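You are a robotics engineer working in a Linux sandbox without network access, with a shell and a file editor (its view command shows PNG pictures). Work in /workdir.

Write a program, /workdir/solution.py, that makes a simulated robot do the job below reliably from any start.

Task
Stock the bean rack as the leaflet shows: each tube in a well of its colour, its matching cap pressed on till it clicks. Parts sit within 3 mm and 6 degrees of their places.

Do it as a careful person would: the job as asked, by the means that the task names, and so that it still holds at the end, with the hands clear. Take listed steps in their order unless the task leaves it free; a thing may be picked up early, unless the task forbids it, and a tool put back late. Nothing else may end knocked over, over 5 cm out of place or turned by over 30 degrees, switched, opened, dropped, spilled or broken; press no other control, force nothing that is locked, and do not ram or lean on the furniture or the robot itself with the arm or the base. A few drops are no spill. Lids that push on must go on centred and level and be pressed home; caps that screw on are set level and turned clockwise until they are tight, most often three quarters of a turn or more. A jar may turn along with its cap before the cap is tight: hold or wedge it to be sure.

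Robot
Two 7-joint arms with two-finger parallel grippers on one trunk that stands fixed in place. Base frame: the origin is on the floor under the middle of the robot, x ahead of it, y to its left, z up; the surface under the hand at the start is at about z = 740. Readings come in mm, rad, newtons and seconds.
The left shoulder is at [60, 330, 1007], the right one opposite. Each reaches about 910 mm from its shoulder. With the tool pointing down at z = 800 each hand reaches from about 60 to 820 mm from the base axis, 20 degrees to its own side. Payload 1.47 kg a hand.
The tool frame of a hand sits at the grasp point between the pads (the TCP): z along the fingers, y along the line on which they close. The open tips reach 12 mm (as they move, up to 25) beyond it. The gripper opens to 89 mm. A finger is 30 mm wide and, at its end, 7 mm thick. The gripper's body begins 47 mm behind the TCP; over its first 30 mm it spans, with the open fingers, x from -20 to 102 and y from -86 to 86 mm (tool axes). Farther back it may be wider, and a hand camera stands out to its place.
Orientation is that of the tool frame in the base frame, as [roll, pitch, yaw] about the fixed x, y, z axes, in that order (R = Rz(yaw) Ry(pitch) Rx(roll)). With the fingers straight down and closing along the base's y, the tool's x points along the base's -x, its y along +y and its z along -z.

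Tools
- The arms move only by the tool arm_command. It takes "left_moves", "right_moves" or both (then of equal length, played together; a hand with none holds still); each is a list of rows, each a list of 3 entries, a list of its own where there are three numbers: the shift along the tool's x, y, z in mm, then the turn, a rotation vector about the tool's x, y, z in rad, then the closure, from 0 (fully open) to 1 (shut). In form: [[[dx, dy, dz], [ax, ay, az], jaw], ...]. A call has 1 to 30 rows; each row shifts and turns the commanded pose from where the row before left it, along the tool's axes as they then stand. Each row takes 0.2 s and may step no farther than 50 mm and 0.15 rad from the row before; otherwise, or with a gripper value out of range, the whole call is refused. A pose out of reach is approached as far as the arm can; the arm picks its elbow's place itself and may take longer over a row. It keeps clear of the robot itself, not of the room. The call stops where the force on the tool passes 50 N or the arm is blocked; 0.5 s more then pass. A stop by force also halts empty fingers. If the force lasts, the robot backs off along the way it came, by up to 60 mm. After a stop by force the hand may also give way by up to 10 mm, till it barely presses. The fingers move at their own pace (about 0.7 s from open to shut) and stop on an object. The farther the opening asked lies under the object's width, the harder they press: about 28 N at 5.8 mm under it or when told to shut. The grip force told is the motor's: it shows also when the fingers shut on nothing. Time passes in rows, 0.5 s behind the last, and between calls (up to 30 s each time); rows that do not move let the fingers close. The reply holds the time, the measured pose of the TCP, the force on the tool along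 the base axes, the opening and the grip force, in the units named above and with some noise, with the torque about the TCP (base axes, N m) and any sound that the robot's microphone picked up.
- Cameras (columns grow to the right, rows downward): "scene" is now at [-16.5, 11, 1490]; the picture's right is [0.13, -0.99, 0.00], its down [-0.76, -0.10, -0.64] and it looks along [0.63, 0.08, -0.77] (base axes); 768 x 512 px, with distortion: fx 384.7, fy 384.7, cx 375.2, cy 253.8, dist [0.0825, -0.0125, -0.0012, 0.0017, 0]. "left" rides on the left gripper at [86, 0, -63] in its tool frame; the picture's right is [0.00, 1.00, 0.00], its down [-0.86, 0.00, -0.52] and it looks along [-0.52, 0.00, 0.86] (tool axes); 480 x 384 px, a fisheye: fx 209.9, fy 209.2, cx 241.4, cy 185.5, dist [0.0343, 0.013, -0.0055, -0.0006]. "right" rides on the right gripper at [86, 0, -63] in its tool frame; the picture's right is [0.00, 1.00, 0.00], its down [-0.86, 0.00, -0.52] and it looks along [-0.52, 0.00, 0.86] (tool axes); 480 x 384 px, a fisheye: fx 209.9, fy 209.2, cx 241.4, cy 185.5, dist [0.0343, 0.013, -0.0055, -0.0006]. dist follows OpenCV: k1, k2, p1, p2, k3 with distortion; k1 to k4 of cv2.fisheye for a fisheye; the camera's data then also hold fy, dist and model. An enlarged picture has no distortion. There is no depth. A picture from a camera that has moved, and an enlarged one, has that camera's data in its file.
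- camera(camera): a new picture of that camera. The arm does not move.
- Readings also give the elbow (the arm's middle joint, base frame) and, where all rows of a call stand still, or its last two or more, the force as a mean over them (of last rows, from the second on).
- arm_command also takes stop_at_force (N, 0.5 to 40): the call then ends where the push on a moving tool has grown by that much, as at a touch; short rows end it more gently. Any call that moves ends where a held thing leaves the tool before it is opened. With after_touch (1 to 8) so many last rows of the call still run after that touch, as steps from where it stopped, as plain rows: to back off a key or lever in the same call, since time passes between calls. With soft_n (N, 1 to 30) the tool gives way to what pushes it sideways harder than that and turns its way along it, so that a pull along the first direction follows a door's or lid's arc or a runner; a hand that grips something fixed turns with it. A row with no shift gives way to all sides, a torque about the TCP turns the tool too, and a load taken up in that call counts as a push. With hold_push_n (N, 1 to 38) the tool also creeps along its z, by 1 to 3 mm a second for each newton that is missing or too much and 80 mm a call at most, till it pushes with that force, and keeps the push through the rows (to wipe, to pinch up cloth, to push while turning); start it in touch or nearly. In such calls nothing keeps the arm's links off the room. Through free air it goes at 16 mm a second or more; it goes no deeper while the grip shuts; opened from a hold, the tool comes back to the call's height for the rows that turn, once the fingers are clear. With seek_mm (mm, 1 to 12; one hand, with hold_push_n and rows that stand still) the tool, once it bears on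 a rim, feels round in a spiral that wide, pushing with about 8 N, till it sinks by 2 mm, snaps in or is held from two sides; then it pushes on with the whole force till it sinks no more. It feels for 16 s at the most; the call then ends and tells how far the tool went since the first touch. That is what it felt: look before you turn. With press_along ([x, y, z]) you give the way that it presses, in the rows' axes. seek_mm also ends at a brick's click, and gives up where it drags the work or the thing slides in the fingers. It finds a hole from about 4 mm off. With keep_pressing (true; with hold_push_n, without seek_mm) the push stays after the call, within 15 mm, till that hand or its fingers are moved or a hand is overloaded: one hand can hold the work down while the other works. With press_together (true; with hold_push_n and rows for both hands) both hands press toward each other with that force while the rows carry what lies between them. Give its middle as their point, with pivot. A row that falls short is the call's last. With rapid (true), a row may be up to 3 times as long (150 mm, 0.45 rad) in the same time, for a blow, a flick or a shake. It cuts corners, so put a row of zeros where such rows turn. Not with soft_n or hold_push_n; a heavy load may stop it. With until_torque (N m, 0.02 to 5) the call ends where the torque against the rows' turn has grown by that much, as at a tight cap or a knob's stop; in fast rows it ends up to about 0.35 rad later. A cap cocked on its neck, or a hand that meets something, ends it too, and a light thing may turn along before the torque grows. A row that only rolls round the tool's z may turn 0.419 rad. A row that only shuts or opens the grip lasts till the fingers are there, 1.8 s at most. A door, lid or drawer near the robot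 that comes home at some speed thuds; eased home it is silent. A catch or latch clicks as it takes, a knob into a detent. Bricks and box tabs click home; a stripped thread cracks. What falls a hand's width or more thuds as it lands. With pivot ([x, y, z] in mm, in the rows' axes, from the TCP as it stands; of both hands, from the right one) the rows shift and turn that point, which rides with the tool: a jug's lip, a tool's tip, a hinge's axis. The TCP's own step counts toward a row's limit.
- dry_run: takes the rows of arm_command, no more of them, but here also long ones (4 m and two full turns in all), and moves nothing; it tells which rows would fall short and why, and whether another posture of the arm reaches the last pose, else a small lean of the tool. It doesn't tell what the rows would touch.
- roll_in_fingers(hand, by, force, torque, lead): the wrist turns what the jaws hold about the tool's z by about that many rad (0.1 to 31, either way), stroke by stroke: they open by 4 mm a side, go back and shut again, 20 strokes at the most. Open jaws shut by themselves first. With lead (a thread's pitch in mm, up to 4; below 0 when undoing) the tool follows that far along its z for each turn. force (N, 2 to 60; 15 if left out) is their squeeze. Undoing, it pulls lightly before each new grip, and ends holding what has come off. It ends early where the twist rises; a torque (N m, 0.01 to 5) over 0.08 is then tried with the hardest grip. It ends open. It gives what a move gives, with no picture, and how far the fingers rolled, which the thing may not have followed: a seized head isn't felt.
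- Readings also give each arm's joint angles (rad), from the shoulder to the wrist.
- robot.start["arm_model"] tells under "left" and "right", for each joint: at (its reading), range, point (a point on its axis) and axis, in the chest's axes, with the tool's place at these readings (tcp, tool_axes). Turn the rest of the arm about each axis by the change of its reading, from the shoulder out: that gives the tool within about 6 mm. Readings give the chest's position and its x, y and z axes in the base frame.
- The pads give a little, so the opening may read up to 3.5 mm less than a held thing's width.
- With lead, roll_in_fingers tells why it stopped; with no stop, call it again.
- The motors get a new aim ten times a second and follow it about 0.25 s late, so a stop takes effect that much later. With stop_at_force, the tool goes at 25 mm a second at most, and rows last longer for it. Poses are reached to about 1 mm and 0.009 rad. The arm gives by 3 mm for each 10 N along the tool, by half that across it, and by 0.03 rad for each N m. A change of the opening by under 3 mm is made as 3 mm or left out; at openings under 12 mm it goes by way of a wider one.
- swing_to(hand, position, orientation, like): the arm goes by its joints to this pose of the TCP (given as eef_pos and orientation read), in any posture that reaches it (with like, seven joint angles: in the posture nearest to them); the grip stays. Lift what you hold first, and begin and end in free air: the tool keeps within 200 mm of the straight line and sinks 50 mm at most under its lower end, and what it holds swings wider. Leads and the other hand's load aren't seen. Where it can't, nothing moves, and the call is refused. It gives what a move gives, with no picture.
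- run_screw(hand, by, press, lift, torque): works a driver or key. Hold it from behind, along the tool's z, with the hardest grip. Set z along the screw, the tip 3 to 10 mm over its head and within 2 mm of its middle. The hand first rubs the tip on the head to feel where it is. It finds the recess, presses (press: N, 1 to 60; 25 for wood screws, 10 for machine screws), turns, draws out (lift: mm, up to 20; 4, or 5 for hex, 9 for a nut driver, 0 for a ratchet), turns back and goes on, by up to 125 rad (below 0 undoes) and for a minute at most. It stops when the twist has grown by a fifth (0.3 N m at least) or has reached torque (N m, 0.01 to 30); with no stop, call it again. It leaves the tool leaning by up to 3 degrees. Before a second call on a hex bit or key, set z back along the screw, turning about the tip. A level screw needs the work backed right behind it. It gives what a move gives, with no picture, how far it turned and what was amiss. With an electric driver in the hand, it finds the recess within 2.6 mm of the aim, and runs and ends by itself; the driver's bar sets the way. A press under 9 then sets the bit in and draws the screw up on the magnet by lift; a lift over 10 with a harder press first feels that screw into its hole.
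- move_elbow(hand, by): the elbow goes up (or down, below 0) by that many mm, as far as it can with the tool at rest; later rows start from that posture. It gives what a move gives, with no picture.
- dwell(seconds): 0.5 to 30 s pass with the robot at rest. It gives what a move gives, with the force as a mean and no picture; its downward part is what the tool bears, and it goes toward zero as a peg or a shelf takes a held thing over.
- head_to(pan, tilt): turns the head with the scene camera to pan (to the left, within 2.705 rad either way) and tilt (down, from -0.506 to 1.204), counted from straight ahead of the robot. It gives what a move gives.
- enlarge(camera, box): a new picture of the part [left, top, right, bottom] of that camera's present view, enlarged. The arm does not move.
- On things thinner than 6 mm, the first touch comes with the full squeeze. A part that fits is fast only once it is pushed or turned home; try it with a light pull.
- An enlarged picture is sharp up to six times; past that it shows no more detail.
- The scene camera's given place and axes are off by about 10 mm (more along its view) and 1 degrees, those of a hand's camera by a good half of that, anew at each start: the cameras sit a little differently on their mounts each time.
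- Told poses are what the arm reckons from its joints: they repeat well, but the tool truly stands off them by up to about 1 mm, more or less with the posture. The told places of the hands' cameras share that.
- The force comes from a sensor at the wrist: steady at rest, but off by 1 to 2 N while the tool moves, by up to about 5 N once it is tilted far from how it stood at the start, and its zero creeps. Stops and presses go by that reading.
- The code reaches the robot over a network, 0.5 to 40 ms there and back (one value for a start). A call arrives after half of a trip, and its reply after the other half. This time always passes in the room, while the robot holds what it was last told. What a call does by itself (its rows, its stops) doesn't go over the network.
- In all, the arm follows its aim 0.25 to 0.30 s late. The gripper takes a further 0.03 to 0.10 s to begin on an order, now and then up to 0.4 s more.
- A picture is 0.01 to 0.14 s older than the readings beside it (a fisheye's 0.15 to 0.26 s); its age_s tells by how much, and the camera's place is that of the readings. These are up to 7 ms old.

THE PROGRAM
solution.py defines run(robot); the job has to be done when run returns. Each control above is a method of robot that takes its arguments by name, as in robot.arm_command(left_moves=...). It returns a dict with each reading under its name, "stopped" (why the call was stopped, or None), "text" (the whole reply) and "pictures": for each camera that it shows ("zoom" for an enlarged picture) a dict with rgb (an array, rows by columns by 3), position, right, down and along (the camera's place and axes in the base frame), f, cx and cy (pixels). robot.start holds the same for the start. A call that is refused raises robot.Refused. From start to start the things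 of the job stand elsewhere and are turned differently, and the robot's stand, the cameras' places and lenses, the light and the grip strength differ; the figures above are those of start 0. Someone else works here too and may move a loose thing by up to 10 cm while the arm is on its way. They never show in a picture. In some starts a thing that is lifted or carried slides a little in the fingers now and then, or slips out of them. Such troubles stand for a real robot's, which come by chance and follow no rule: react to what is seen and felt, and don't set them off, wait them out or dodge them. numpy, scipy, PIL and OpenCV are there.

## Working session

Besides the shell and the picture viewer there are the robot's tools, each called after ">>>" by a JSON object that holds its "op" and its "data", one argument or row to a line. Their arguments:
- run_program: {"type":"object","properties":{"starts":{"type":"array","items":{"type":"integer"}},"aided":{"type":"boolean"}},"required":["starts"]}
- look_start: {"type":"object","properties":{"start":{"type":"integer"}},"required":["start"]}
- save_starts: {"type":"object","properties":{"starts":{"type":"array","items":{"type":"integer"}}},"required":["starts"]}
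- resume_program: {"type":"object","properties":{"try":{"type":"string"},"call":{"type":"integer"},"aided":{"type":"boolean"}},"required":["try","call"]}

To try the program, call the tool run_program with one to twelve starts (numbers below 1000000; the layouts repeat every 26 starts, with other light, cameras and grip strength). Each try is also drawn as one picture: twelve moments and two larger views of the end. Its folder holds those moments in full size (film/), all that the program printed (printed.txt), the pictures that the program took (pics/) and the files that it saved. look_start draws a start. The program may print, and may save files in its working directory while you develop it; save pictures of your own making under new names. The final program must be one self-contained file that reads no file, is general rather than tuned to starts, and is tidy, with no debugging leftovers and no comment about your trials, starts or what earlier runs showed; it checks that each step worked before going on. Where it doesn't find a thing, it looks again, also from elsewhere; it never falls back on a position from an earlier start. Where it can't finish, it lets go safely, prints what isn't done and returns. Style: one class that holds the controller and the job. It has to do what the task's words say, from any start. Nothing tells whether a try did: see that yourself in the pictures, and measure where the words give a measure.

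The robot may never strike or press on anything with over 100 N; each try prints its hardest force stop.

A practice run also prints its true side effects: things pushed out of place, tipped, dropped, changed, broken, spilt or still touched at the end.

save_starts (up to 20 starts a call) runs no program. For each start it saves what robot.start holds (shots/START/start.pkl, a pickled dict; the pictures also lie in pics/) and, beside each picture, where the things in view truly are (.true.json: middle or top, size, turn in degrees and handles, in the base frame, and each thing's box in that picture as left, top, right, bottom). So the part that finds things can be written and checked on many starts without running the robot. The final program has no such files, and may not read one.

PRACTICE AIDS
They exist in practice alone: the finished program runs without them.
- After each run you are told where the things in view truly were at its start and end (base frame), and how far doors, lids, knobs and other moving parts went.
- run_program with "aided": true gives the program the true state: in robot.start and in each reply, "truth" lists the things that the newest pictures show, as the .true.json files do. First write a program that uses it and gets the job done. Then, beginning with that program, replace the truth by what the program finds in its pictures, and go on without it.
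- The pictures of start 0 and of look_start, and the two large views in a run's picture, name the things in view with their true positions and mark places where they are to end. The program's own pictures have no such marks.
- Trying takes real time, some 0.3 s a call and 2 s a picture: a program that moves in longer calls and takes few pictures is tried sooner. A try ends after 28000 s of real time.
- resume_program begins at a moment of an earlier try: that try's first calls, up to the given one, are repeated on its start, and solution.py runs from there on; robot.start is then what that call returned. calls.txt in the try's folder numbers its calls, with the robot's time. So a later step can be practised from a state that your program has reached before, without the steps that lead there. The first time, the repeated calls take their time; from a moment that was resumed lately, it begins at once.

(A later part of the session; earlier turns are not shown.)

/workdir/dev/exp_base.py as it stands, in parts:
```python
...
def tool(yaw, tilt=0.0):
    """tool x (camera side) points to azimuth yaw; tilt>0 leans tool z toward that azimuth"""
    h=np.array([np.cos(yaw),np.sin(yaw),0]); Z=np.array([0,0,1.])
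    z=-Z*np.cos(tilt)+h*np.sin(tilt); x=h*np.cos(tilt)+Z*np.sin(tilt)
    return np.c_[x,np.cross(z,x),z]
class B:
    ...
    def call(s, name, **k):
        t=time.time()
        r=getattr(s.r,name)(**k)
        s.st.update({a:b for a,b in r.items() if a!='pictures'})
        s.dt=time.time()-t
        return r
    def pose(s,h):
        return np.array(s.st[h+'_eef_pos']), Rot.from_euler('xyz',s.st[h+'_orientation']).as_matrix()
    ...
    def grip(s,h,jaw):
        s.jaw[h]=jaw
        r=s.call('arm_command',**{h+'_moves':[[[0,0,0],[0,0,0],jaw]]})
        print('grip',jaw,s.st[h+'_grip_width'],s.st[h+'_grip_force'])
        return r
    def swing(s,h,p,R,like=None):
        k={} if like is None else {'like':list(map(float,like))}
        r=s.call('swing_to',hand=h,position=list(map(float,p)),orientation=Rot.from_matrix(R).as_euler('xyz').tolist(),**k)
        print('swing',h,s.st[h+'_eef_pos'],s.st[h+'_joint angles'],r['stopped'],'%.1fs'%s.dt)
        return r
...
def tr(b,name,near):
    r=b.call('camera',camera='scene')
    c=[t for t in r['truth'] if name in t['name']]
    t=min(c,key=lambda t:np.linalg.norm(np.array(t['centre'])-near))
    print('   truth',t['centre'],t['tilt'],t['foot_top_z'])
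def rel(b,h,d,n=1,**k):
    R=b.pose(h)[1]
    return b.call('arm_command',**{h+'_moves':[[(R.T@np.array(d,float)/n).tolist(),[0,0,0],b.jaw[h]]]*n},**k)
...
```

View /tmp/m.png

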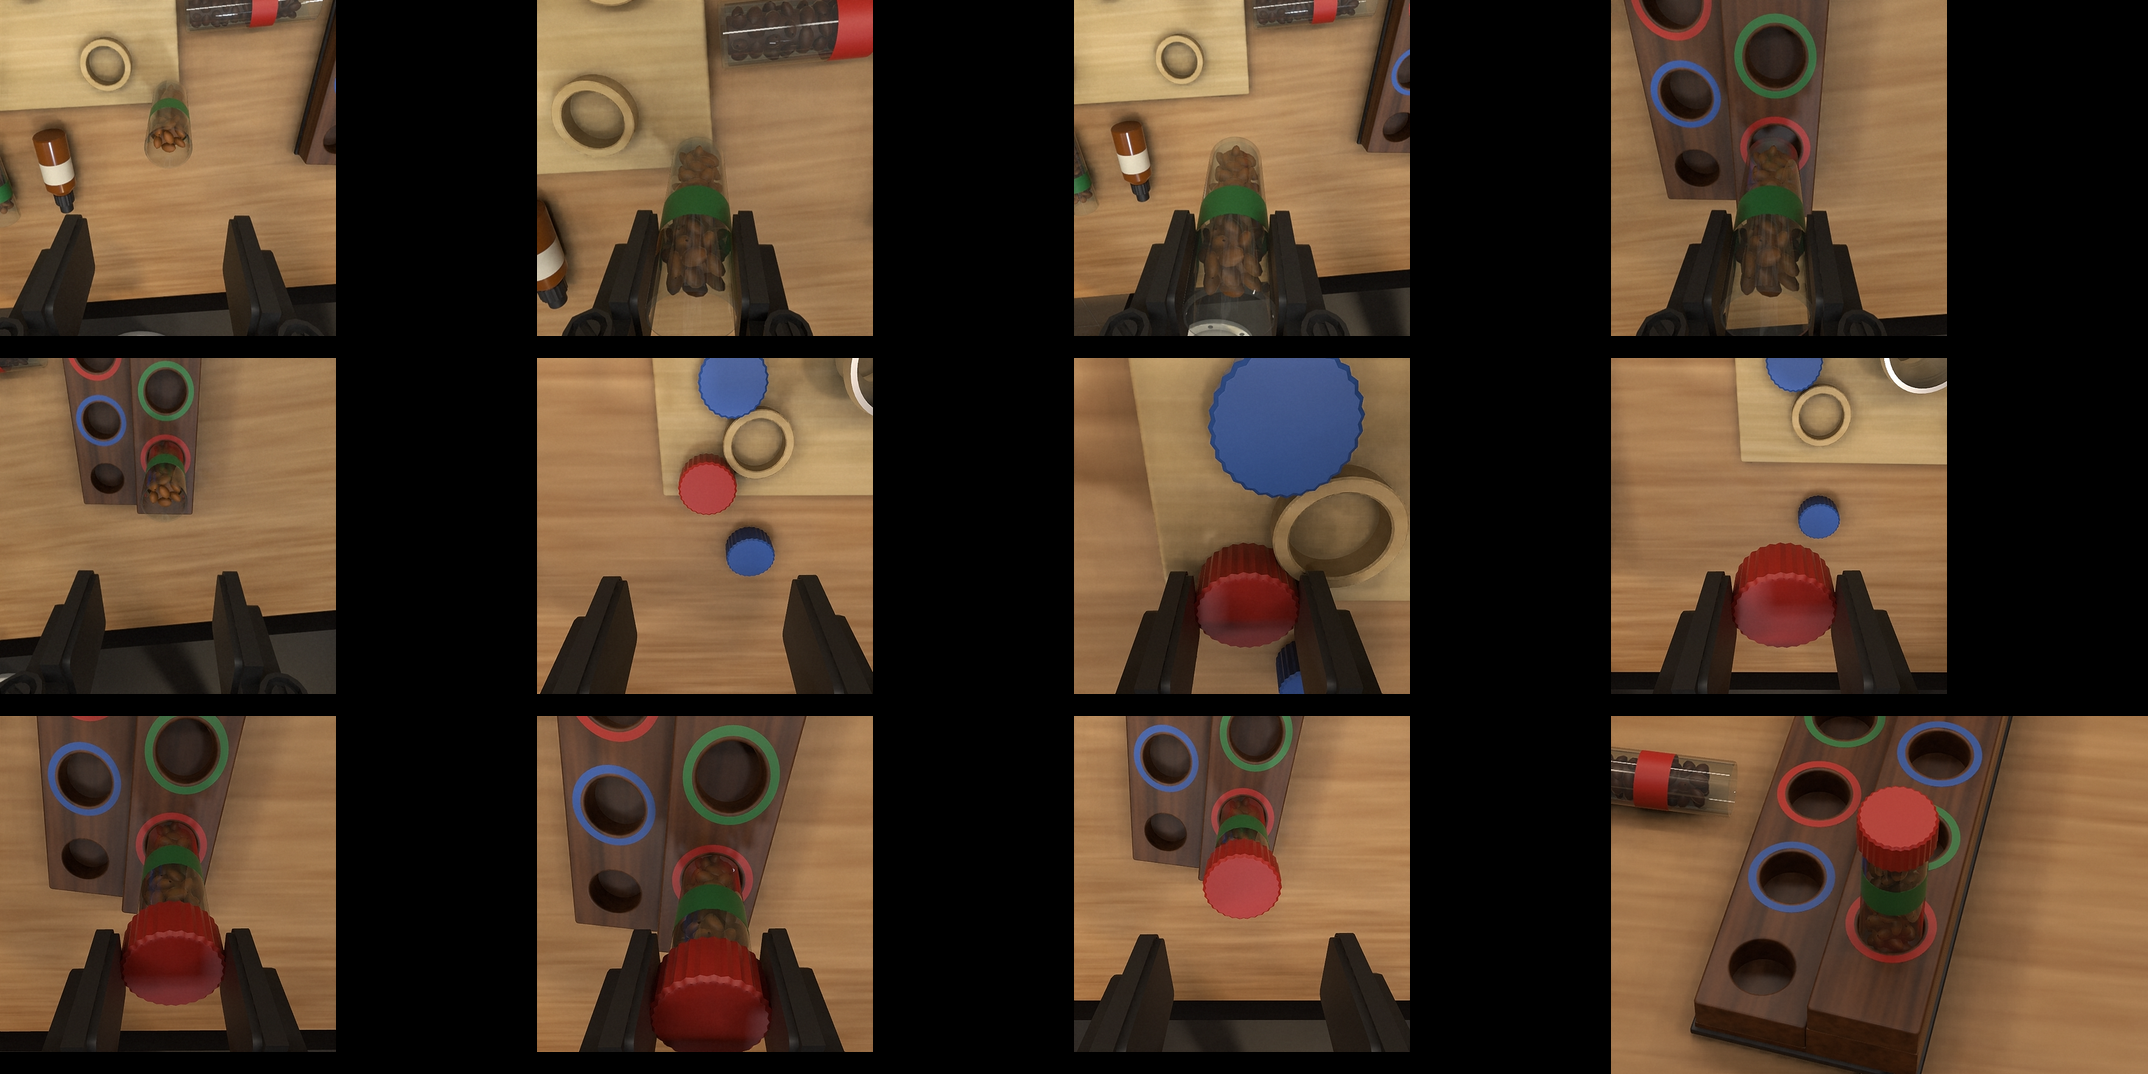

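```bash
cd /workdir; python3 -c "
import pickle,pprint
s=pickle.load(open('shots/0/start.pkl','rb'))
pprint.pprint(s['arm_model'],width=170); print(s.keys()); print(s['text'][:1500])
"; sed -n 45,66p runs/009_start0/calls.txt | cut -c1-200; grep -h 'down p' runs/009_start0/out.txt | head -1
```

```text
{'left': {'at': [1.06133, -0.47752, -0.39532, 2.07031, -0.17785, 1.51756, -2.42531],
          'axis': [[0.0, 0.0, -1.0],
                   [0.873, 0.4877, 0.0],
                   [0.2241, -0.4012, -0.8882],
                   [0.6389, 0.7486, -0.1769],
                   [-0.7533, 0.6555, 0.0531],
                   [0.6564, 0.7544, -0.0003],
                   [0.0001, 0.0004, 1.0]],
          'point': [[60.0, 330.0, 0.0],
                    [60.0, 330.0, 0.0],
                    [-5.7, 447.5, 260.2],
                    [33.0, 419.8, 282.5],
                    [303.1, 203.0, 340.5],
                    [303.1, 203.0, 340.5],
                    [360.4, 153.1, 243.5]],
          'range': [[-3.05433, 3.05433], [-2.02458, 2.05949], [-3.05433, 3.05433], [-0.05236, 3.15905], [-3.05433, 3.05433], [-1.65806, 3.10669], [-3.05433, 3.05433]],
          'slides': [False, False, False, False, False, False, False],
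          'tcp': [360.4, 153.0, 93.7],
          'tool_axes': [[-1.0, -0.0002, 0.0001], [-0.0002, 1.0, -0.0004], [-0.0001, -0.0004, -1.0]]},
 'right': {'at': [1.42733, -0.4653, -0.85975, 2.12546, -0.35448, 1.34652, -2.43351],
           'axis': [[0.0, 0.0, 1.0],
                    [-0.9897, 0.1429, 0.0],
                    [-0.0641, -0.4441, 0.8937],
                    [-0.5492, 0.7634, 0.34],
                    [0.7421, 0.6326, -0.2217],
                    [-0.6484, 0.7613, 0.0016],
                    [-0.0004, 0.0018, -1.0]],
           'point': [[60.0, -330.0, 0.0],
                     [60.0, -330.0, 0.0],
                     [41.2, -460.1, 261.8],
                     [84.9, -435.5, 277.2],
                     [368.9, -229.0, 272.1],
                     [368.9, -229.0, 272.1],
                     [426.7, -179.5, 175.2]],
           'range': [[-3.05433, 3.05433], [-2.02458, 2.05949], [-3.05433, 3.05433], [-0.05236, 3.15905], [-3.05433, 3.05433], [-1.65806, 3.10669], [-3.05433, 3.05433]],
           'slides': [False, False, False, False, False, False, False],
           'tcp': [426.7, -179.3, 25.4],
           'tool_axes': [[-1.0, 0.0027, 0.0004], [0.0027, 1.0, 0.0018], [-0.0004, 0.0018, -1.0]]}}
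dict_keys(['stopped', 'text', 't', 'left_eef_pos', 'left_orientation', 'left_ft_force', 'left_ft_torque', 'left_grip_width', 'left_grip_force', 'left_joint angles', 'left_elbow', 'right_eef_pos', 'right_orientation', 'right_ft_force', 'right_ft_torque', 'right_grip_width', 'right_grip_force', 'right_joint angles', 'right_elbow', 'chest position', 'chest axes', 'head pan, tilt', 'pictures', 'arm_model'])
t: 0.0
left_eef_pos: [360.5, 153.2, 1100.6]
left_orientation: [3.141, 0.0, 3.142]
left_ft_force: [0.0, 0.0, 0.0]
left_ft_torque: [0.0, 0.0, 0.0]
left_grip_width: 88.8
left_grip_force: 0.1
left_joint angles: [1.061, -0.478, -0.394, 2.07, -0.178, 1.517, -2.426]
left_elbow: [33.0, 420.1, 1288.9]
right_eef_pos: [426.5, -179.0, 1032.3]
right_orientation: [3.14, 0.0, 3.14]
right_ft_force: [0.0, 0.0, 0.0]
right_ft_torque: [0.0, 0.0, 0.0]
right_grip_width: 88.8
right_grip_force: 0.0
right_joint angles: [1.428, -0.466, -0.86, 2.126, -0.354, 1.346, -2.433]
right_elbow: [85.0, -435.1, 1284.0]
chest position: [-0.0, -0.1, 1007.1]
chest axes: [[1.0, 0.0004, 0.0], [-0.0004, 1.0, 0.0], [0.0, 0.0, 1.0]]
head pan, tilt: [0.127, 0.88]
45 63.4 s camera
46 65.7 s arm_command
47 65.7 s camera
48 67.9 s arm_command
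49 67.9 s camera
50 70.1 s arm_command
51 70.2 s camera
52 72.3 s arm_command
53 72.4 s camera
54 74.6 s arm_command
55 74.6 s camera
56 74.7 s enlarge
57 76.7 s arm_command
58 77.9 s arm_command
59 77.9 s camera
60 78.0 s enlarge
61 82.3 s arm_command
62 82.4 s camera
63 82.5 s enlarge
down p [465.3  18.8 857.2] F [0.3, -0.7, 0.3] T [-0.01, 0.0, 0.0] w 29.5 27.4 | stop stopped in row 8 (left hand): the force on the tool changed by as much as was asked; the commanded pose now lies on the row's line, as far along as the tool got | ["left joints allow a turn about the tool's z of: [4.189, -2.443]", "stopped in row 8 (left hand): the force on the tool changed by as much as was asked; the commanded pose now lies on the row's line, as far along as the tool got"]
```

```bash
cd /workdir; cat dev/exp_base.py > solution.py; cat >> solution.py <<'EOF'
import os
def sw(b,h,p,R):
    s=1 if h=='left' else -1
    az=np.arctan2(p[1]-330*s,p[0]-60)
    b.swing(h,p,R,like=[-s*az,0.1,0,1.9,0,1.3,0])
def fine(b,h,p,tol=.35):
    for i in range(4):
        e=np.array(p)-b.pose(h)[0]
        if np.abs(e[:2]).max()<tol and abs(e[2])<1: break
        rel(b,h,e*(1 if np.linalg.norm(e)>2 else .8),int(np.linalg.norm(e)/40)+1)
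    print('  fine',i,np.array(p)-b.pose(h)[0])
def brief(b,h,r,tag=''):
    print(tag,'t',b.st['t'],'p',b.pose(h)[0],'F',b.st[h+'_ft_force'],'w',b.st[h+'_grip_width'],'|',r['stopped'],'|',[l for l in r['text'].split('\n') if not l.startswith(('left','right','chest','head','t:','truth','stopped'))])
def run(robot):
    sys.stdout=open('out.txt','w',buffering=1)
    print(os.getcwd())
    b=B(robot)
    park={'left':([330,520,1030],0.6),'right':([330,-520,1030],-0.6)}
    for h in park:
        b.swing(h,park[h][0],tool(park[h][1]),like=[-0.6,-0.5,0,2.3,0,1.3,0])
    h='left'; R=tool(-0.14)
    b.grip(h,0.5)
    sw(b,h,[499,227,950],R); fine(b,h,[499,227,880]); fine(b,h,[499,227,848])
    r=b.grip(h,1); rel(b,h,[0,0,120],3)
    W=np.array([464.41,18.48])
    sw(b,h,[*W,950],R); fine(b,h,[*W,890]); tr(b,'bean tube',[*W,850])
    for off in ([1.5,0],[2.5,0],[3.5,0],[0,2.5],[0,-2.5],[-2.5,0],[-5,0]):
        fine(b,h,[*(W+off),888])
        r=rel(b,h,[0,0,-26],13,stop_at_force=5); brief(b,h,r,f'down{off}')
        if b.pose(h)[0][2]>878:
            r=b.call('arm_command',left_moves=[[[0,0,0],[0,0,0],1]]*3,hold_push_n=8,seek_mm=6); brief(b,h,r,'seek'); tr(b,'bean tube',[*W,850])
        rel(b,h,[0,0,892-b.pose(h)[0][2]],3); print('  up',b.pose(h)[0])
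    fine(b,h,[*W,888]); r=rel(b,h,[0,0,-26],13,stop_at_force=5); brief(b,h,r,f'down')
    b.grip(h,0.55); tr(b,'bean tube',[*W,850]); rel(b,h,[0,0,90],3)
    b.swing(h,park[h][0],tool(park[h][1]),like=[-0.6,-0.5,0,2.3,0,1.3,0])
    h='right'; R=tool(0.0)
    b.grip(h,0.48)
    sw(b,h,[540,-332,880],R); fine(b,h,[540,-332,800]); fine(b,h,[540,-332,778])
    r=b.grip(h,1); rel(b,h,[0,0,150],4)
    sw(b,h,[*W,950],R); fine(b,h,[*W,900]); tr(b,'cap',[*W,850])
    for off in ([0,0],[1.5,0],[2.5,0],[3.5,0],[0,2.5],[0,-2.5],[-2.5,0],[-5,0]):
        fine(b,h,[*(W+off),898])
        r=rel(b,h,[0,0,-22],11,stop_at_force=4); brief(b,h,r,f'down{off}'); tr(b,'cap',[*W,850])
        if b.pose(h)[0][2]>887:
            r=b.call('arm_command',right_moves=[[[0,0,0],[0,0,0],1]]*3,hold_push_n=5,seek_mm=6); brief(b,h,r,'seek'); tr(b,'cap',[*W,850])
        rel(b,h,[0,0,902-b.pose(h)[0][2]],3); print('  up',b.pose(h)[0]); tr(b,'bean tube',[*W,820])
    fine(b,h,[*W,898]); r=rel(b,h,[0,0,-22],11,stop_at_force=4); brief(b,h,r,f'down')
    b.grip(h,0.48); tr(b,'cap',[*W,850]); rel(b,h,[0,0,30],2); b.grip(h,1); fine(b,h,[*W,902])
    r=rel(b,h,[0,0,-12],6,stop_at_force=4); brief(b,h,r,f'tip')
    for k in range(2):
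        r=b.call('arm_command',right_moves=[[[0,0,0],[0,0,0],1]]*10,hold_push_n=38); brief(b,h,r,'press'); tr(b,'cap',[*W,850])
    r=b.call('dwell',seconds=1); brief(b,h,r,'dwell')
    r=rel(b,h,[0,0,40],2); brief(b,h,r,'up'); tr(b,'cap',[*W,850])
    print(r['text'])
EOF
```

```text
(no output)
```

>>> {"op": "run_program", "data": {
  "starts": [0,26],
  "aided": true
}}

```text
start 0: the program ran to its end; ended at 201 s after 145 calls; force stops 0; side effects: none; picture: runs/010_start0/film.png
truly, at the start (base frame, mm): tube rack middle [549.0, 35.0, 763.0], turned 172.0 degrees; bean tube middle [760.0, 223.0, 785.0], turned -68.0 degrees; bean tube middle [729.0, 490.0, 755.0], turned -5.0 degrees; bean tube middle [499.0, 227.0, 799.0], turned -24.0 degrees; bean tube middle [661.0, 413.0, 799.0], turned -13.0 degrees; bean tube middle [431.0, 423.0, 755.0], turned -96.0 degrees; bean tube middle [563.0, 158.0, 755.0], turned -2.0 degrees; bean tube middle [714.0, 290.0, 799.0], turned -14.0 degrees; dosing funnel middle [586.0, -263.0, 773.0], turned -23.0 degrees; bean mister middle [432.0, 351.0, 755.0], turned 84.0 degrees; tube cap middle [513.0, -180.0, 758.0], turned -159.0 degrees; tube cap middle [573.0, -193.0, 758.0], turned 180.0 degrees; tube cap middle [609.0, -376.0, 756.0], turned 96.0 degrees; tube cap middle [540.0, -332.0, 758.0], turned -90.0 degrees; tube cap middle [680.0, -332.0, 758.0], turned -90.0 degrees; tube cap middle [693.0, -205.0, 758.0], turned 88.0 degrees
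truly, at the end (base frame, mm): tube rack middle [549.0, 35.0, 763.0], turned 172.0 degrees; bean tube middle [760.0, 223.0, 785.0], turned -68.0 degrees; bean tube middle [729.0, 490.0, 755.0], turned -5.0 degrees; bean tube middle [519.0, 28.0, 801.0], turned -87.0 degrees; bean tube middle [661.0, 413.0, 799.0], turned -13.0 degrees; bean tube middle [431.0, 423.0, 755.0], turned -96.0 degrees; bean tube middle [563.0, 158.0, 755.0], turned -2.0 degrees; bean tube middle [714.0, 290.0, 799.0], turned -14.0 degrees; dosing funnel middle [586.0, -263.0, 773.0], turned -23.0 degrees; bean mister middle [432.0, 351.0, 755.0], turned 84.0 degrees; tube cap middle [513.0, -180.0, 758.0], turned -159.0 degrees; tube cap middle [573.0, -193.0, 758.0], turned 180.0 degrees; tube cap middle [609.0, -376.0, 756.0], turned 96.0 degrees; tube cap middle [465.0, 19.0, 796.0], turned -37.0 degrees; tube cap middle [680.0, -332.0, 758.0], turned -90.0 degrees; tube cap middle [693.0, -205.0, 758.0], turned 88.0 degrees

start 26: the program ran to its end; ended at 277 s after 165 calls; force stops 0; side effects: none; picture: runs/010_start26/film.png
truly, at the start (base frame, mm): tube rack middle [549.0, 35.0, 763.0], turned 172.0 degrees; bean tube middle [760.0, 223.0, 785.0], turned -68.0 degrees; bean tube middle [729.0, 489.0, 755.0], turned -5.0 degrees; bean tube middle [499.0, 226.0, 799.0], turned -24.0 degrees; bean tube middle [661.0, 413.0, 799.0], turned -13.0 degrees; bean tube middle [431.0, 423.0, 755.0], turned -96.0 degrees; bean tube middle [563.0, 157.0, 755.0], turned -2.0 degrees; bean tube middle [714.0, 289.0, 799.0], turned -14.0 degrees; dosing funnel middle [586.0, -263.0, 773.0], turned -24.0 degrees; bean mister middle [432.0, 350.0, 755.0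], turned 84.0 degrees; tube cap middle [513.0, -180.0, 758.0], turned -159.0 degrees; tube cap middle [573.0, -193.0, 758.0], turned 180.0 degrees; tube cap middle [609.0, -376.0, 756.0], turned 96.0 degrees; tube cap middle [540.0, -332.0, 758.0], turned -90.0 degrees; tube cap middle [680.0, -332.0, 758.0], turned -90.0 degrees; tube cap middle [693.0, -205.0, 758.0], turned 88.0 degrees
truly, at the end (base frame, mm): tube rack middle [549.0, 35.0, 763.0], turned 172.0 degrees; bean tube middle [760.0, 223.0, 785.0], turned -68.0 degrees; bean tube middle [729.0, 489.0, 755.0], turned -5.0 degrees; bean tube middle [464.0, 19.0, 817.0], turned -24.0 degrees; bean tube middle [661.0, 413.0, 799.0], turned -13.0 degrees; bean tube middle [431.0, 423.0, 755.0], turned -96.0 degrees; bean tube middle [563.0, 157.0, 755.0], turned -2.0 degrees; bean tube middle [714.0, 289.0, 799.0], turned -14.0 degrees; dosing funnel middle [586.0, -263.0, 773.0], turned -24.0 degrees; bean mister middle [432.0, 350.0, 755.0], turned 84.0 degrees; tube cap middle [513.0, -180.0, 758.0], turned -159.0 degrees; tube cap middle [573.0, -193.0, 758.0], turned 180.0 degrees; tube cap middle [609.0, -376.0, 756.0], turned 96.0 degrees; tube cap middle [464.0, 19.0, 862.0], turned -91.0 degrees; tube cap middle [680.0, -332.0, 758.0], turned -90.0 degrees; tube cap middle [693.0, -205.0, 758.0], turned 88.0 degrees
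```

```bash
cd /workdir; cut -c1-300 runs/010_start0/out.txt | sed 's/the force on the tool changed.*got/TOUCH/' | head -50; echo; sed 's/the force on the tool changed[^|]*got/TOUCH/' runs/010_start26/out.txt | cut -c1-300 | grep -v '^left_\|^right_\|^chest\|^truth'
```

```text
/workdir/runs/010_start0
swing left [330.1, 520.1, 1030.1] [-0.616, -0.508, 0.002, 2.334, 0.003, 1.316, -0.014] None 2.4s
swing right [329.8, -520.0, 1030.2] [-0.586, -0.506, -0.021, 2.332, -0.012, 1.318, 0.0] None 2.4s
grip 0.5 44.4 0.1
swing left [499.2, 226.1, 949.7] [0.208, -0.04, 0.024, 2.138, -0.002, 1.044, 0.094] None 1.2s
  fine 2 [-0.3  0.3 -0.1]
  fine 3 [ 0.4 -0.2 -0.1]
grip 1 29.5 27.5
swing left [464.7, 18.4, 949.9] [0.827, 0.154, -0.182, 1.908, 0.033, 1.086, 0.492] None 1.6s
  fine 1 [ 0.01 -0.22  0.  ]
   truth [464.0, 19.0, 841.0] 1 [792.0, 891.0]
  fine 1 [-0.09 -0.22  0.1 ]
down[1.5, 0] t 22.1 p [465.9  18.6 881.7] F [-0.5, 0.2, -0.3] w 29.5 | stopped in row 6 (left hand): TOUCH | []
seek t 26.9 p [465.4  18.2 865.4] F [0.0, -0.2, 0.3] w 29.5 | stopped in row 3 (left hand): it sank and bears again, or is held from two sides; the commanded pose is now the measured one | ['the left tool went since the first touch: [-0.6, -0.3, -16.2]']
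   truth [465.0, 19.0, 817.0] 1 [768.0, 866.0]
  up [465.6  18.  892.2]
  fine 2 [ 0.11  0.28 -0.1 ]
down[2.5, 0] t 31.4 p [466.4  18.4 881.9] F [0.0, -0.2, -0.5] w 29.5 | stopped in row 6 (left hand): TOUCH | []
seek t 34.9 p [466.8  18.9 865.7] F [-0.1, -0.3, 0.4] w 29.5 | stopped in row 3 (left hand): it sank and bears again, or is held from two sides; the commanded pose is now the measured one | ['the left tool went since the first touch: [-0.4, 1.0, -16.6]']
   truth [466.0, 19.0, 817.0] 2 [768.0, 867.0]
  up [466.4  19.2 891.7]
  fine 2 [ 0.21 -0.32  0.8 ]
down[3.5, 0] t 39.4 p [467.7  18.5 882. ] F [-0.5, -0.1, 0.3] w 29.5 | stopped in row 6 (left hand): TOUCH | []
seek t 42.6 p [466.2  18.2 865.6] F [0.0, 0.0, 0.3] w 29.5 | stopped in row 3 (left hand): it sank and bears again, or is held from two sides; the commanded pose is now the measured one | ['the left tool went since the first touch: [-1.5, 0.0, -16.2]']
   truth [466.0, 19.0, 817.0] 2 [768.0, 867.0]
  up [466.1  18.4 891.9]
  fine 1 [-0.19 -0.12 -0.5 ]
down[0, 2.5] t 46.3 p [465.3  20.6 882.9] F [0.0, -0.2, -0.6] w 29.5 | stopped in row 6 (left hand): TOUCH | []
seek t 53.8 p [468.7  19.4 866.3] F [0.1, -0.3, 0.3] w 29.5 | stopped in row 3 (left hand): it sank and bears again, or is held from two sides; the commanded pose is now the measured one | ['the left tool went since the first touch: [3.4, -1.1, -16.9]']
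   truth [467.0, 19.0, 818.0] 4 [768.0, 868.0]
  up [468.8  19.8 892.3]
  fine 3 [-0.19  0.18 -0.7 ]
down[0, -2.5] t 59.1 p [464.6  15.9 883. ] F [0.0, -0.2, 0.4] w 29.5 | stopped in row 6 (left hand): TOUCH | []
seek t 68.5 p [468.4  19.7 865.6] F [-0.1, -0.3, 0.8] w 29.5 | stopped in row 3 (left hand): it sank and bears again, or is held from two sides; the commanded pose is now the measured one | ['the left tool went since the first touch: [3.3, 4.2, -17.5]']
   truth [467.0, 19.0, 818.0] 3 [768.0, 868.0]
  up [467.8  20.1 892. ]
  fine 1 [-0.29  0.28  0.2 ]
down[-2.5, 0] t 72.2 p [462.5  18.2 883. ] F [0.0, -0.2, 0.2] w 29.5 | stopped in row 6 (left hand): TOUCH | []
seek t 89.4 p [470.9  23.4 882.1] F [-3.8, -2.7, 8.7] w 29.5 | None | ['the left tool went since the first touch: [8.1, 5.7, -0.7]']
   truth [469.0, 22.0, 835.0] 5 [784.0, 885.0]
  up [471.   27.3 886. ]
  fine 2 [ 0.31 -0.12 -0.1 ]
down[-5, 0] t 94.0 p [459.5  18.  882.5] F [0.1, -0.3, -0.1] w 29.5 | stopped in row 6 (left hand): TOUCH | []
seek t 111.1 p [459.6   9.7 883.3] F [3.1, 1.4, 7.4] w 29.5 | None | ['the left tool went since the first touch: [-0.4, -8.4, 0.9]']
   truth [457.0, 10.0, 836.0] 7 [785.0, 887.0]
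  up [455.9   9.6 886.6]
  fine 2 [ 0.21 -0.32  0.8 ]
down t 115.7 p [464.9  18.1 881.9] F [0.0, -0.2, 0.3] w 29.5 | stopped in row 6 (left hand): TOUCH | []
grip 0.55 40.5 0.0
   truth [518.0, 29.0, 801.0] 90 [780.0, 822.0]

/workdir/runs/010_start26
swing left [330.3, 520.8, 1030.3] [-0.581, -0.508, -0.026, 2.334, -0.014, 1.314, 0.002] None 2.5s
swing right [330.2, -520.4, 1030.3] [-0.611, -0.51, -0.003, 2.335, 0.0, 1.314, -0.009] None 2.4s
grip 0.5 44.3 0.0
swing left [498.9, 228.1, 950.5] [0.183, -0.045, 0.044, 2.142, 0.003, 1.045, 0.087] None 1.7s
  fine 2 [ 0.   0.3 -0.4]
  fine 3 [ 0.4  0.  -0.3]
grip 1 29.6 28.3
swing left [464.8, 18.1, 950.2] [0.845, 0.154, -0.201, 1.908, 0.038, 1.082, 0.49] None 2.0s
  fine 1 [ 0.31 -0.22 -0.5 ]
   truth [464.0, 18.0, 841.0] 1 [792.0, 890.0]
  fine 3 [ 0.81  0.68 -0.5 ]
down[1.5, 0] t 25.4 p [465.   18.5 883. ] F [-0.6, 0.9, -0.2] w 29.6 | stopped in row 5 (left hand): TOUCH | []
seek t 29.3 p [465.   19.1 866.4] F [-0.3, 0.6, 0.4] w 29.6 | stopped in row 3 (left hand): it sank and bears again, or is held from two sides; the commanded pose is now the measured one | ['the left tool went since the first touch: [-0.4, 0.7, -16.9]']
   truth [465.0, 19.0, 817.0] 0 [768.0, 866.0]
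  up [465.   19.2 892.3]
  fine 2 [-0.09 -0.02  0.4 ]
down[2.5, 0] t 33.5 p [467.1  18.2 884. ] F [-0.1, 0.4, -0.2] w 29.6 | stopped in row 5 (left hand): TOUCH | []
seek t 37.2 p [466.2  19.6 866.5] F [0.0, 0.2, -0.4] w 29.6 | stopped in row 3 (left hand): it sank and bears again, or is held from two sides; the commanded pose is now the measured one | ['the left tool went since the first touch: [-0.9, 1.0, -17.5]']
   truth [465.0, 19.0, 817.0] 1 [768.0, 867.0]
  up [465.9  19.4 892. ]
  fine 1 [-0.29  0.18 -0.1 ]
down[3.5, 0] t 40.7 p [467.6  18.7 882.6] F [-0.7, 0.4, -0.4] w 29.6 | stopped in row 5 (left hand): TOUCH | []
seek t 44.1 p [466.5  18.4 866.4] F [0.1, 0.5, 0.3] w 29.6 | stopped in row 3 (left hand): it sank and bears again, or is held from two sides; the commanded pose is now the measured one | ['the left tool went since the first touch: [-1.7, 0.1, -16.3]']
   truth [466.0, 18.0, 817.0] 1 [768.0, 867.0]
  up [466.5  18.8 891.9]
  fine 3 [-0.29  0.18 -0.4 ]
down[0, 2.5] t 50.5 p [464.9  20.3 867.7] F [0.8, -2.0, -0.5] w 29.6 | stopped in row 12 (left hand): TOUCH | []
  up [464.2  21.6 892.3]
  fine 2 [-0.29  0.28  0.1 ]
down[0, -2.5] t 54.5 p [465.   15.5 884.4] F [-0.3, 0.8, 0.4] w 29.6 | stopped in row 5 (left hand): TOUCH | []
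seek t 61.0 p [467.2  19.9 866.5] F [0.0, 0.8, 0.0] w 29.6 | stopped in row 3 (left hand): it sank and bears again, or is held from two sides; the commanded pose is now the measured one | ['the left tool went since the first touch: [2.1, 4.4, -17.8]']
   truth [466.0, 19.0, 817.0] 2 [768.0, 867.0]
  up [466.8  19.8 892.3]
  fine 1 [ 0.31 -0.22  0.4 ]
down[-2.5, 0] t 64.5 p [462.3  18.3 884. ] F [0.1, 0.4, -0.3] w 29.6 | stopped in row 5 (left hand): TOUCH | []
seek t 81.1 p [467.5  20.5 866.4] F [0.0, 0.4, 0.0] w 29.6 | stopped in row 3 (left hand): it sank and bears again, or is held from two sides; the commanded pose is now the measured one | ['the left tool went since the first touch: [4.7, 2.0, -17.5]']
   truth [466.0, 19.0, 818.0] 3 [768.0, 868.0]
  up [466.9  19.6 892.2]
  fine 2 [-0.09 -0.22  0.3 ]
down[-5, 0] t 85.4 p [459.3  19.1 883.6] F [0.2, 0.5, 0.4] w 29.6 | stopped in row 5 (left hand): TOUCH | []
seek t 97.3 p [452.7  10.4 883.7] F [0.9, -1.4, 5.7] w 29.6 | None | ['the left tool went since the first touch: [-7.1, -8.4, 0.1]']
   truth [453.0, 9.0, 835.0] 1 [786.0, 885.0]
  up [451.3  13.6 886.5]
  fine 3 [-0.19  0.58  0.2 ]
down t 103.2 p [465.3  18.7 882. ] F [0.8, 1.2, 0.0] w 29.6 | stopped in row 6 (left hand): TOUCH | []
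grip 0.55 40.3 0.1
   truth [465.0, 18.0, 817.0] 2 [768.0, 867.0]
swing left [330.3, 519.5, 1030.1] [-0.586, -0.506, -0.021, 2.332, -0.01, 1.318, -0.005] None 2.4s
grip 0.48 46.0 0.0
swing right [540.1, -331.9, 880.2] [0.002, 0.14, -0.005, 2.136, 0.0, 0.866, -0.002] None 1.1s
  fine 1 [ 0.1 -0.2 -0.2]
  fine 1 [ 0.1 -0.2  0.2]
grip 1 35.9 27.7
swing right [464.4, 19.0, 949.8] [0.888, 0.234, -0.194, 1.805, 0.047, 1.11, 0.677] None 1.9s
  fine 3 [-0.59  0.48  0.1 ]
   truth [466.0, 17.0, 880.0] 0 [872.0, 889.0]
  fine 3 [-0.69  0.28  0.3 ]
down[0, 0] t 124.7 p [465.2  18.8 893.7] F [0.1, 0.3, -0.3] w 35.9 | stopped in row 5 (right hand): TOUCH | []
   truth [466.0, 18.0, 874.0] 0 [866.0, 883.0]
seek t 142.9 p [461.6  15.8 882.8] F [0.5, 1.6, 4.6] w 35.9 | None | ['the right tool went since the first touch: [-3.3, -3.5, 0.6]']
   truth [463.0, 15.0, 864.0] 0 [855.0, 872.0]
  up [460.2  14.4 898. ]
   truth [464.0, 19.0, 817.0] 0 [768.0, 866.0]
  fine 3 [-0.69 -0.02 -0.5 ]
down[1.5, 0] t 148.6 p [466.4  19.3 893.7] F [-0.1, 0.0, 0.0] w 35.9 | stopped in row 5 (right hand): TOUCH | []
   truth [467.0, 19.0, 874.0] 1 [866.0, 883.0]
seek t 156.1 p [467.4  16.4 883.2] F [0.1, 0.3, 0.6] w 35.9 | stopped in row 3 (right hand): it sank and bears again, or is held from two sides; the commanded pose is now the measured one | ['the right tool went since the first touch: [0.8, -2.8, -10.5]']
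   truth [468.0, 16.0, 864.0] 5 [854.0, 874.0]
  up [467.5  16.1 902.1]
   truth [464.0, 19.0, 817.0] 0 [768.0, 866.0]
  fine 3 [-0.59  0.28  0.2 ]
down[2.5, 0] t 161.9 p [467.7  19.3 892.9] F [0.1, 0.5, -0.2] w 35.9 | stopped in row 6 (right hand): TOUCH | []
   truth [469.0, 19.0, 874.0] 5 [863.0, 884.0]
seek t 180.0 p [463.4  19.7 884.8] F [0.1, 0.3, 0.5] w 35.9 | stopped in row 3 (right hand): it sank and bears again, or is held from two sides; the commanded pose is now the measured one | ['the right tool went since the first touch: [-4.4, 0.2, -7.9]']
   truth [465.0, 19.0, 866.0] 6 [855.0, 876.0]
  up [463.3  19.9 902.3]
   truth [464.0, 20.0, 817.0] 0 [768.0, 866.0]
  fine 2 [-0.29  0.28 -0.5 ]
down[3.5, 0] t 184.4 p [468.   18.9 892.5] F [-0.1, 0.3, 0.5] w 35.9 | stopped in row 6 (right hand): TOUCH | []
   truth [469.0, 19.0, 873.0] 6 [863.0, 884.0]
seek t 201.5 p [463.1  18.2 892.5] F [-0.1, 1.0, 4.5] w 35.9 | None | ['the right tool went since the first touch: [-5.4, -0.7, 0.0]']
   truth [464.0, 18.0, 873.0] 6 [862.0, 884.0]
  up [461.8  16.8 898.7]
   truth [465.0, 19.0, 817.0] 0 [768.0, 866.0]
  fine 3 [ 0.01 -0.32 -0.2 ]
down[0, 2.5] t 207.9 p [464.8  21.2 885.4] F [0.0, 0.5, -0.1] w 35.9 | stopped in row 8 (right hand): TOUCH | []
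   truth [466.0, 21.0, 866.0] 6 [856.0, 877.0]
  up [464.3  20.9 902.2]
   truth [464.0, 19.0, 817.0] 0 [768.0, 866.0]
  fine 3 [ 0.31 -0.52 -0.9 ]
down[0, -2.5] t 213.6 p [464.9  16.7 894. ] F [-0.1, 0.5, 0.2] w 35.9 | stopped in row 5 (right hand): TOUCH | []
   truth [466.0, 16.0, 875.0] 6 [864.0, 886.0]
seek t 230.8 p [460.8  14.1 894.7] F [1.4, 1.4, 4.7] w 35.9 | None | ['the right tool went since the first touch: [-4.7, -3.1, 1.1]']
   truth [462.0, 14.0, 876.0] 6 [865.0, 887.0]
  up [459.1  12.5 898.7]
   truth [465.0, 19.0, 817.0] 0 [768.0, 866.0]
  fine 1 [-0.19 -0.22  0.1 ]
down[-2.5, 0] t 235.1 p [462.7  19.  884.5] F [0.6, 0.0, 0.3] w 35.9 | stopped in row 10 (right hand): TOUCH | []
   truth [464.0, 19.0, 866.0] 6 [855.0, 876.0]
  up [462.4  18.8 902.6]
   truth [464.0, 19.0, 817.0] 0 [768.0, 866.0]
  fine 3 [-0.29 -0.12 -0.5 ]
down[-5, 0] t 239.9 p [460.5  18.9 895.4] F [-0.1, 0.3, 0.2] w 35.9 | stopped in row 4 (right hand): TOUCH | []
   truth [462.0, 18.0, 876.0] 6 [866.0, 887.0]
seek t 257.1 p [455.6  20.3 896.1] F [1.6, -0.4, 5.6] w 35.9 | None | ['the right tool went since the first touch: [-5.0, 1.6, 0.8]']
   truth [457.0, 20.0, 877.0] 4 [867.0, 887.0]
  up [453.3  20.4 898.1]
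   truth [465.0, 19.0, 817.0] 0 [768.0, 866.0]
  fine 1 [-0.19  0.18 -0.6 ]
down t 261.7 p [465.7  19.3 882.8] F [-0.1, 0.6, 0.9] w 35.9 | stopped in row 11 (right hand): TOUCH | []
grip 0.48 46.0 0.1
   truth [465.0, 19.0, 863.0] 0 [854.0, 871.0]
grip 1 0.0 22.1
  fine 3 [-0.49  0.38 -0.2 ]
tip t 269.3 p [464.9  18.9 896.4] F [0.0, 0.5, 0.3] w 0.0 | stopped in row 6 (right hand): TOUCH | []
press t 271.9 p [467.7  23.2 895.2] F [-7.0, -4.4, 36.8] w 0.0 | None | ['heard: snap']
   truth [467.0, 23.0, 862.0] 3 [852.0, 871.0]
press t 274.4 p [467.8  23.2 895.2] F [-7.4, -4.4, 38.2] w 0.0 | None | []
   truth [468.0, 23.0, 862.0] 3 [852.0, 871.0]
dwell t 276.0 p [467.8  23.2 895.2] F [-7.3, -4.5, 38.1] w 0.0 | None | []
up t 276.9 p [464.9  19.2 908.9] F [-0.1, 0.9, -0.5] w 0.0 | None | []
   truth [464.0, 19.0, 862.0] 0 [853.0, 870.0]
t: 276.9
right joints allow a turn about the tool's z of: [2.443, -3.84]
head pan, tilt: [0.026, 0.915]
```

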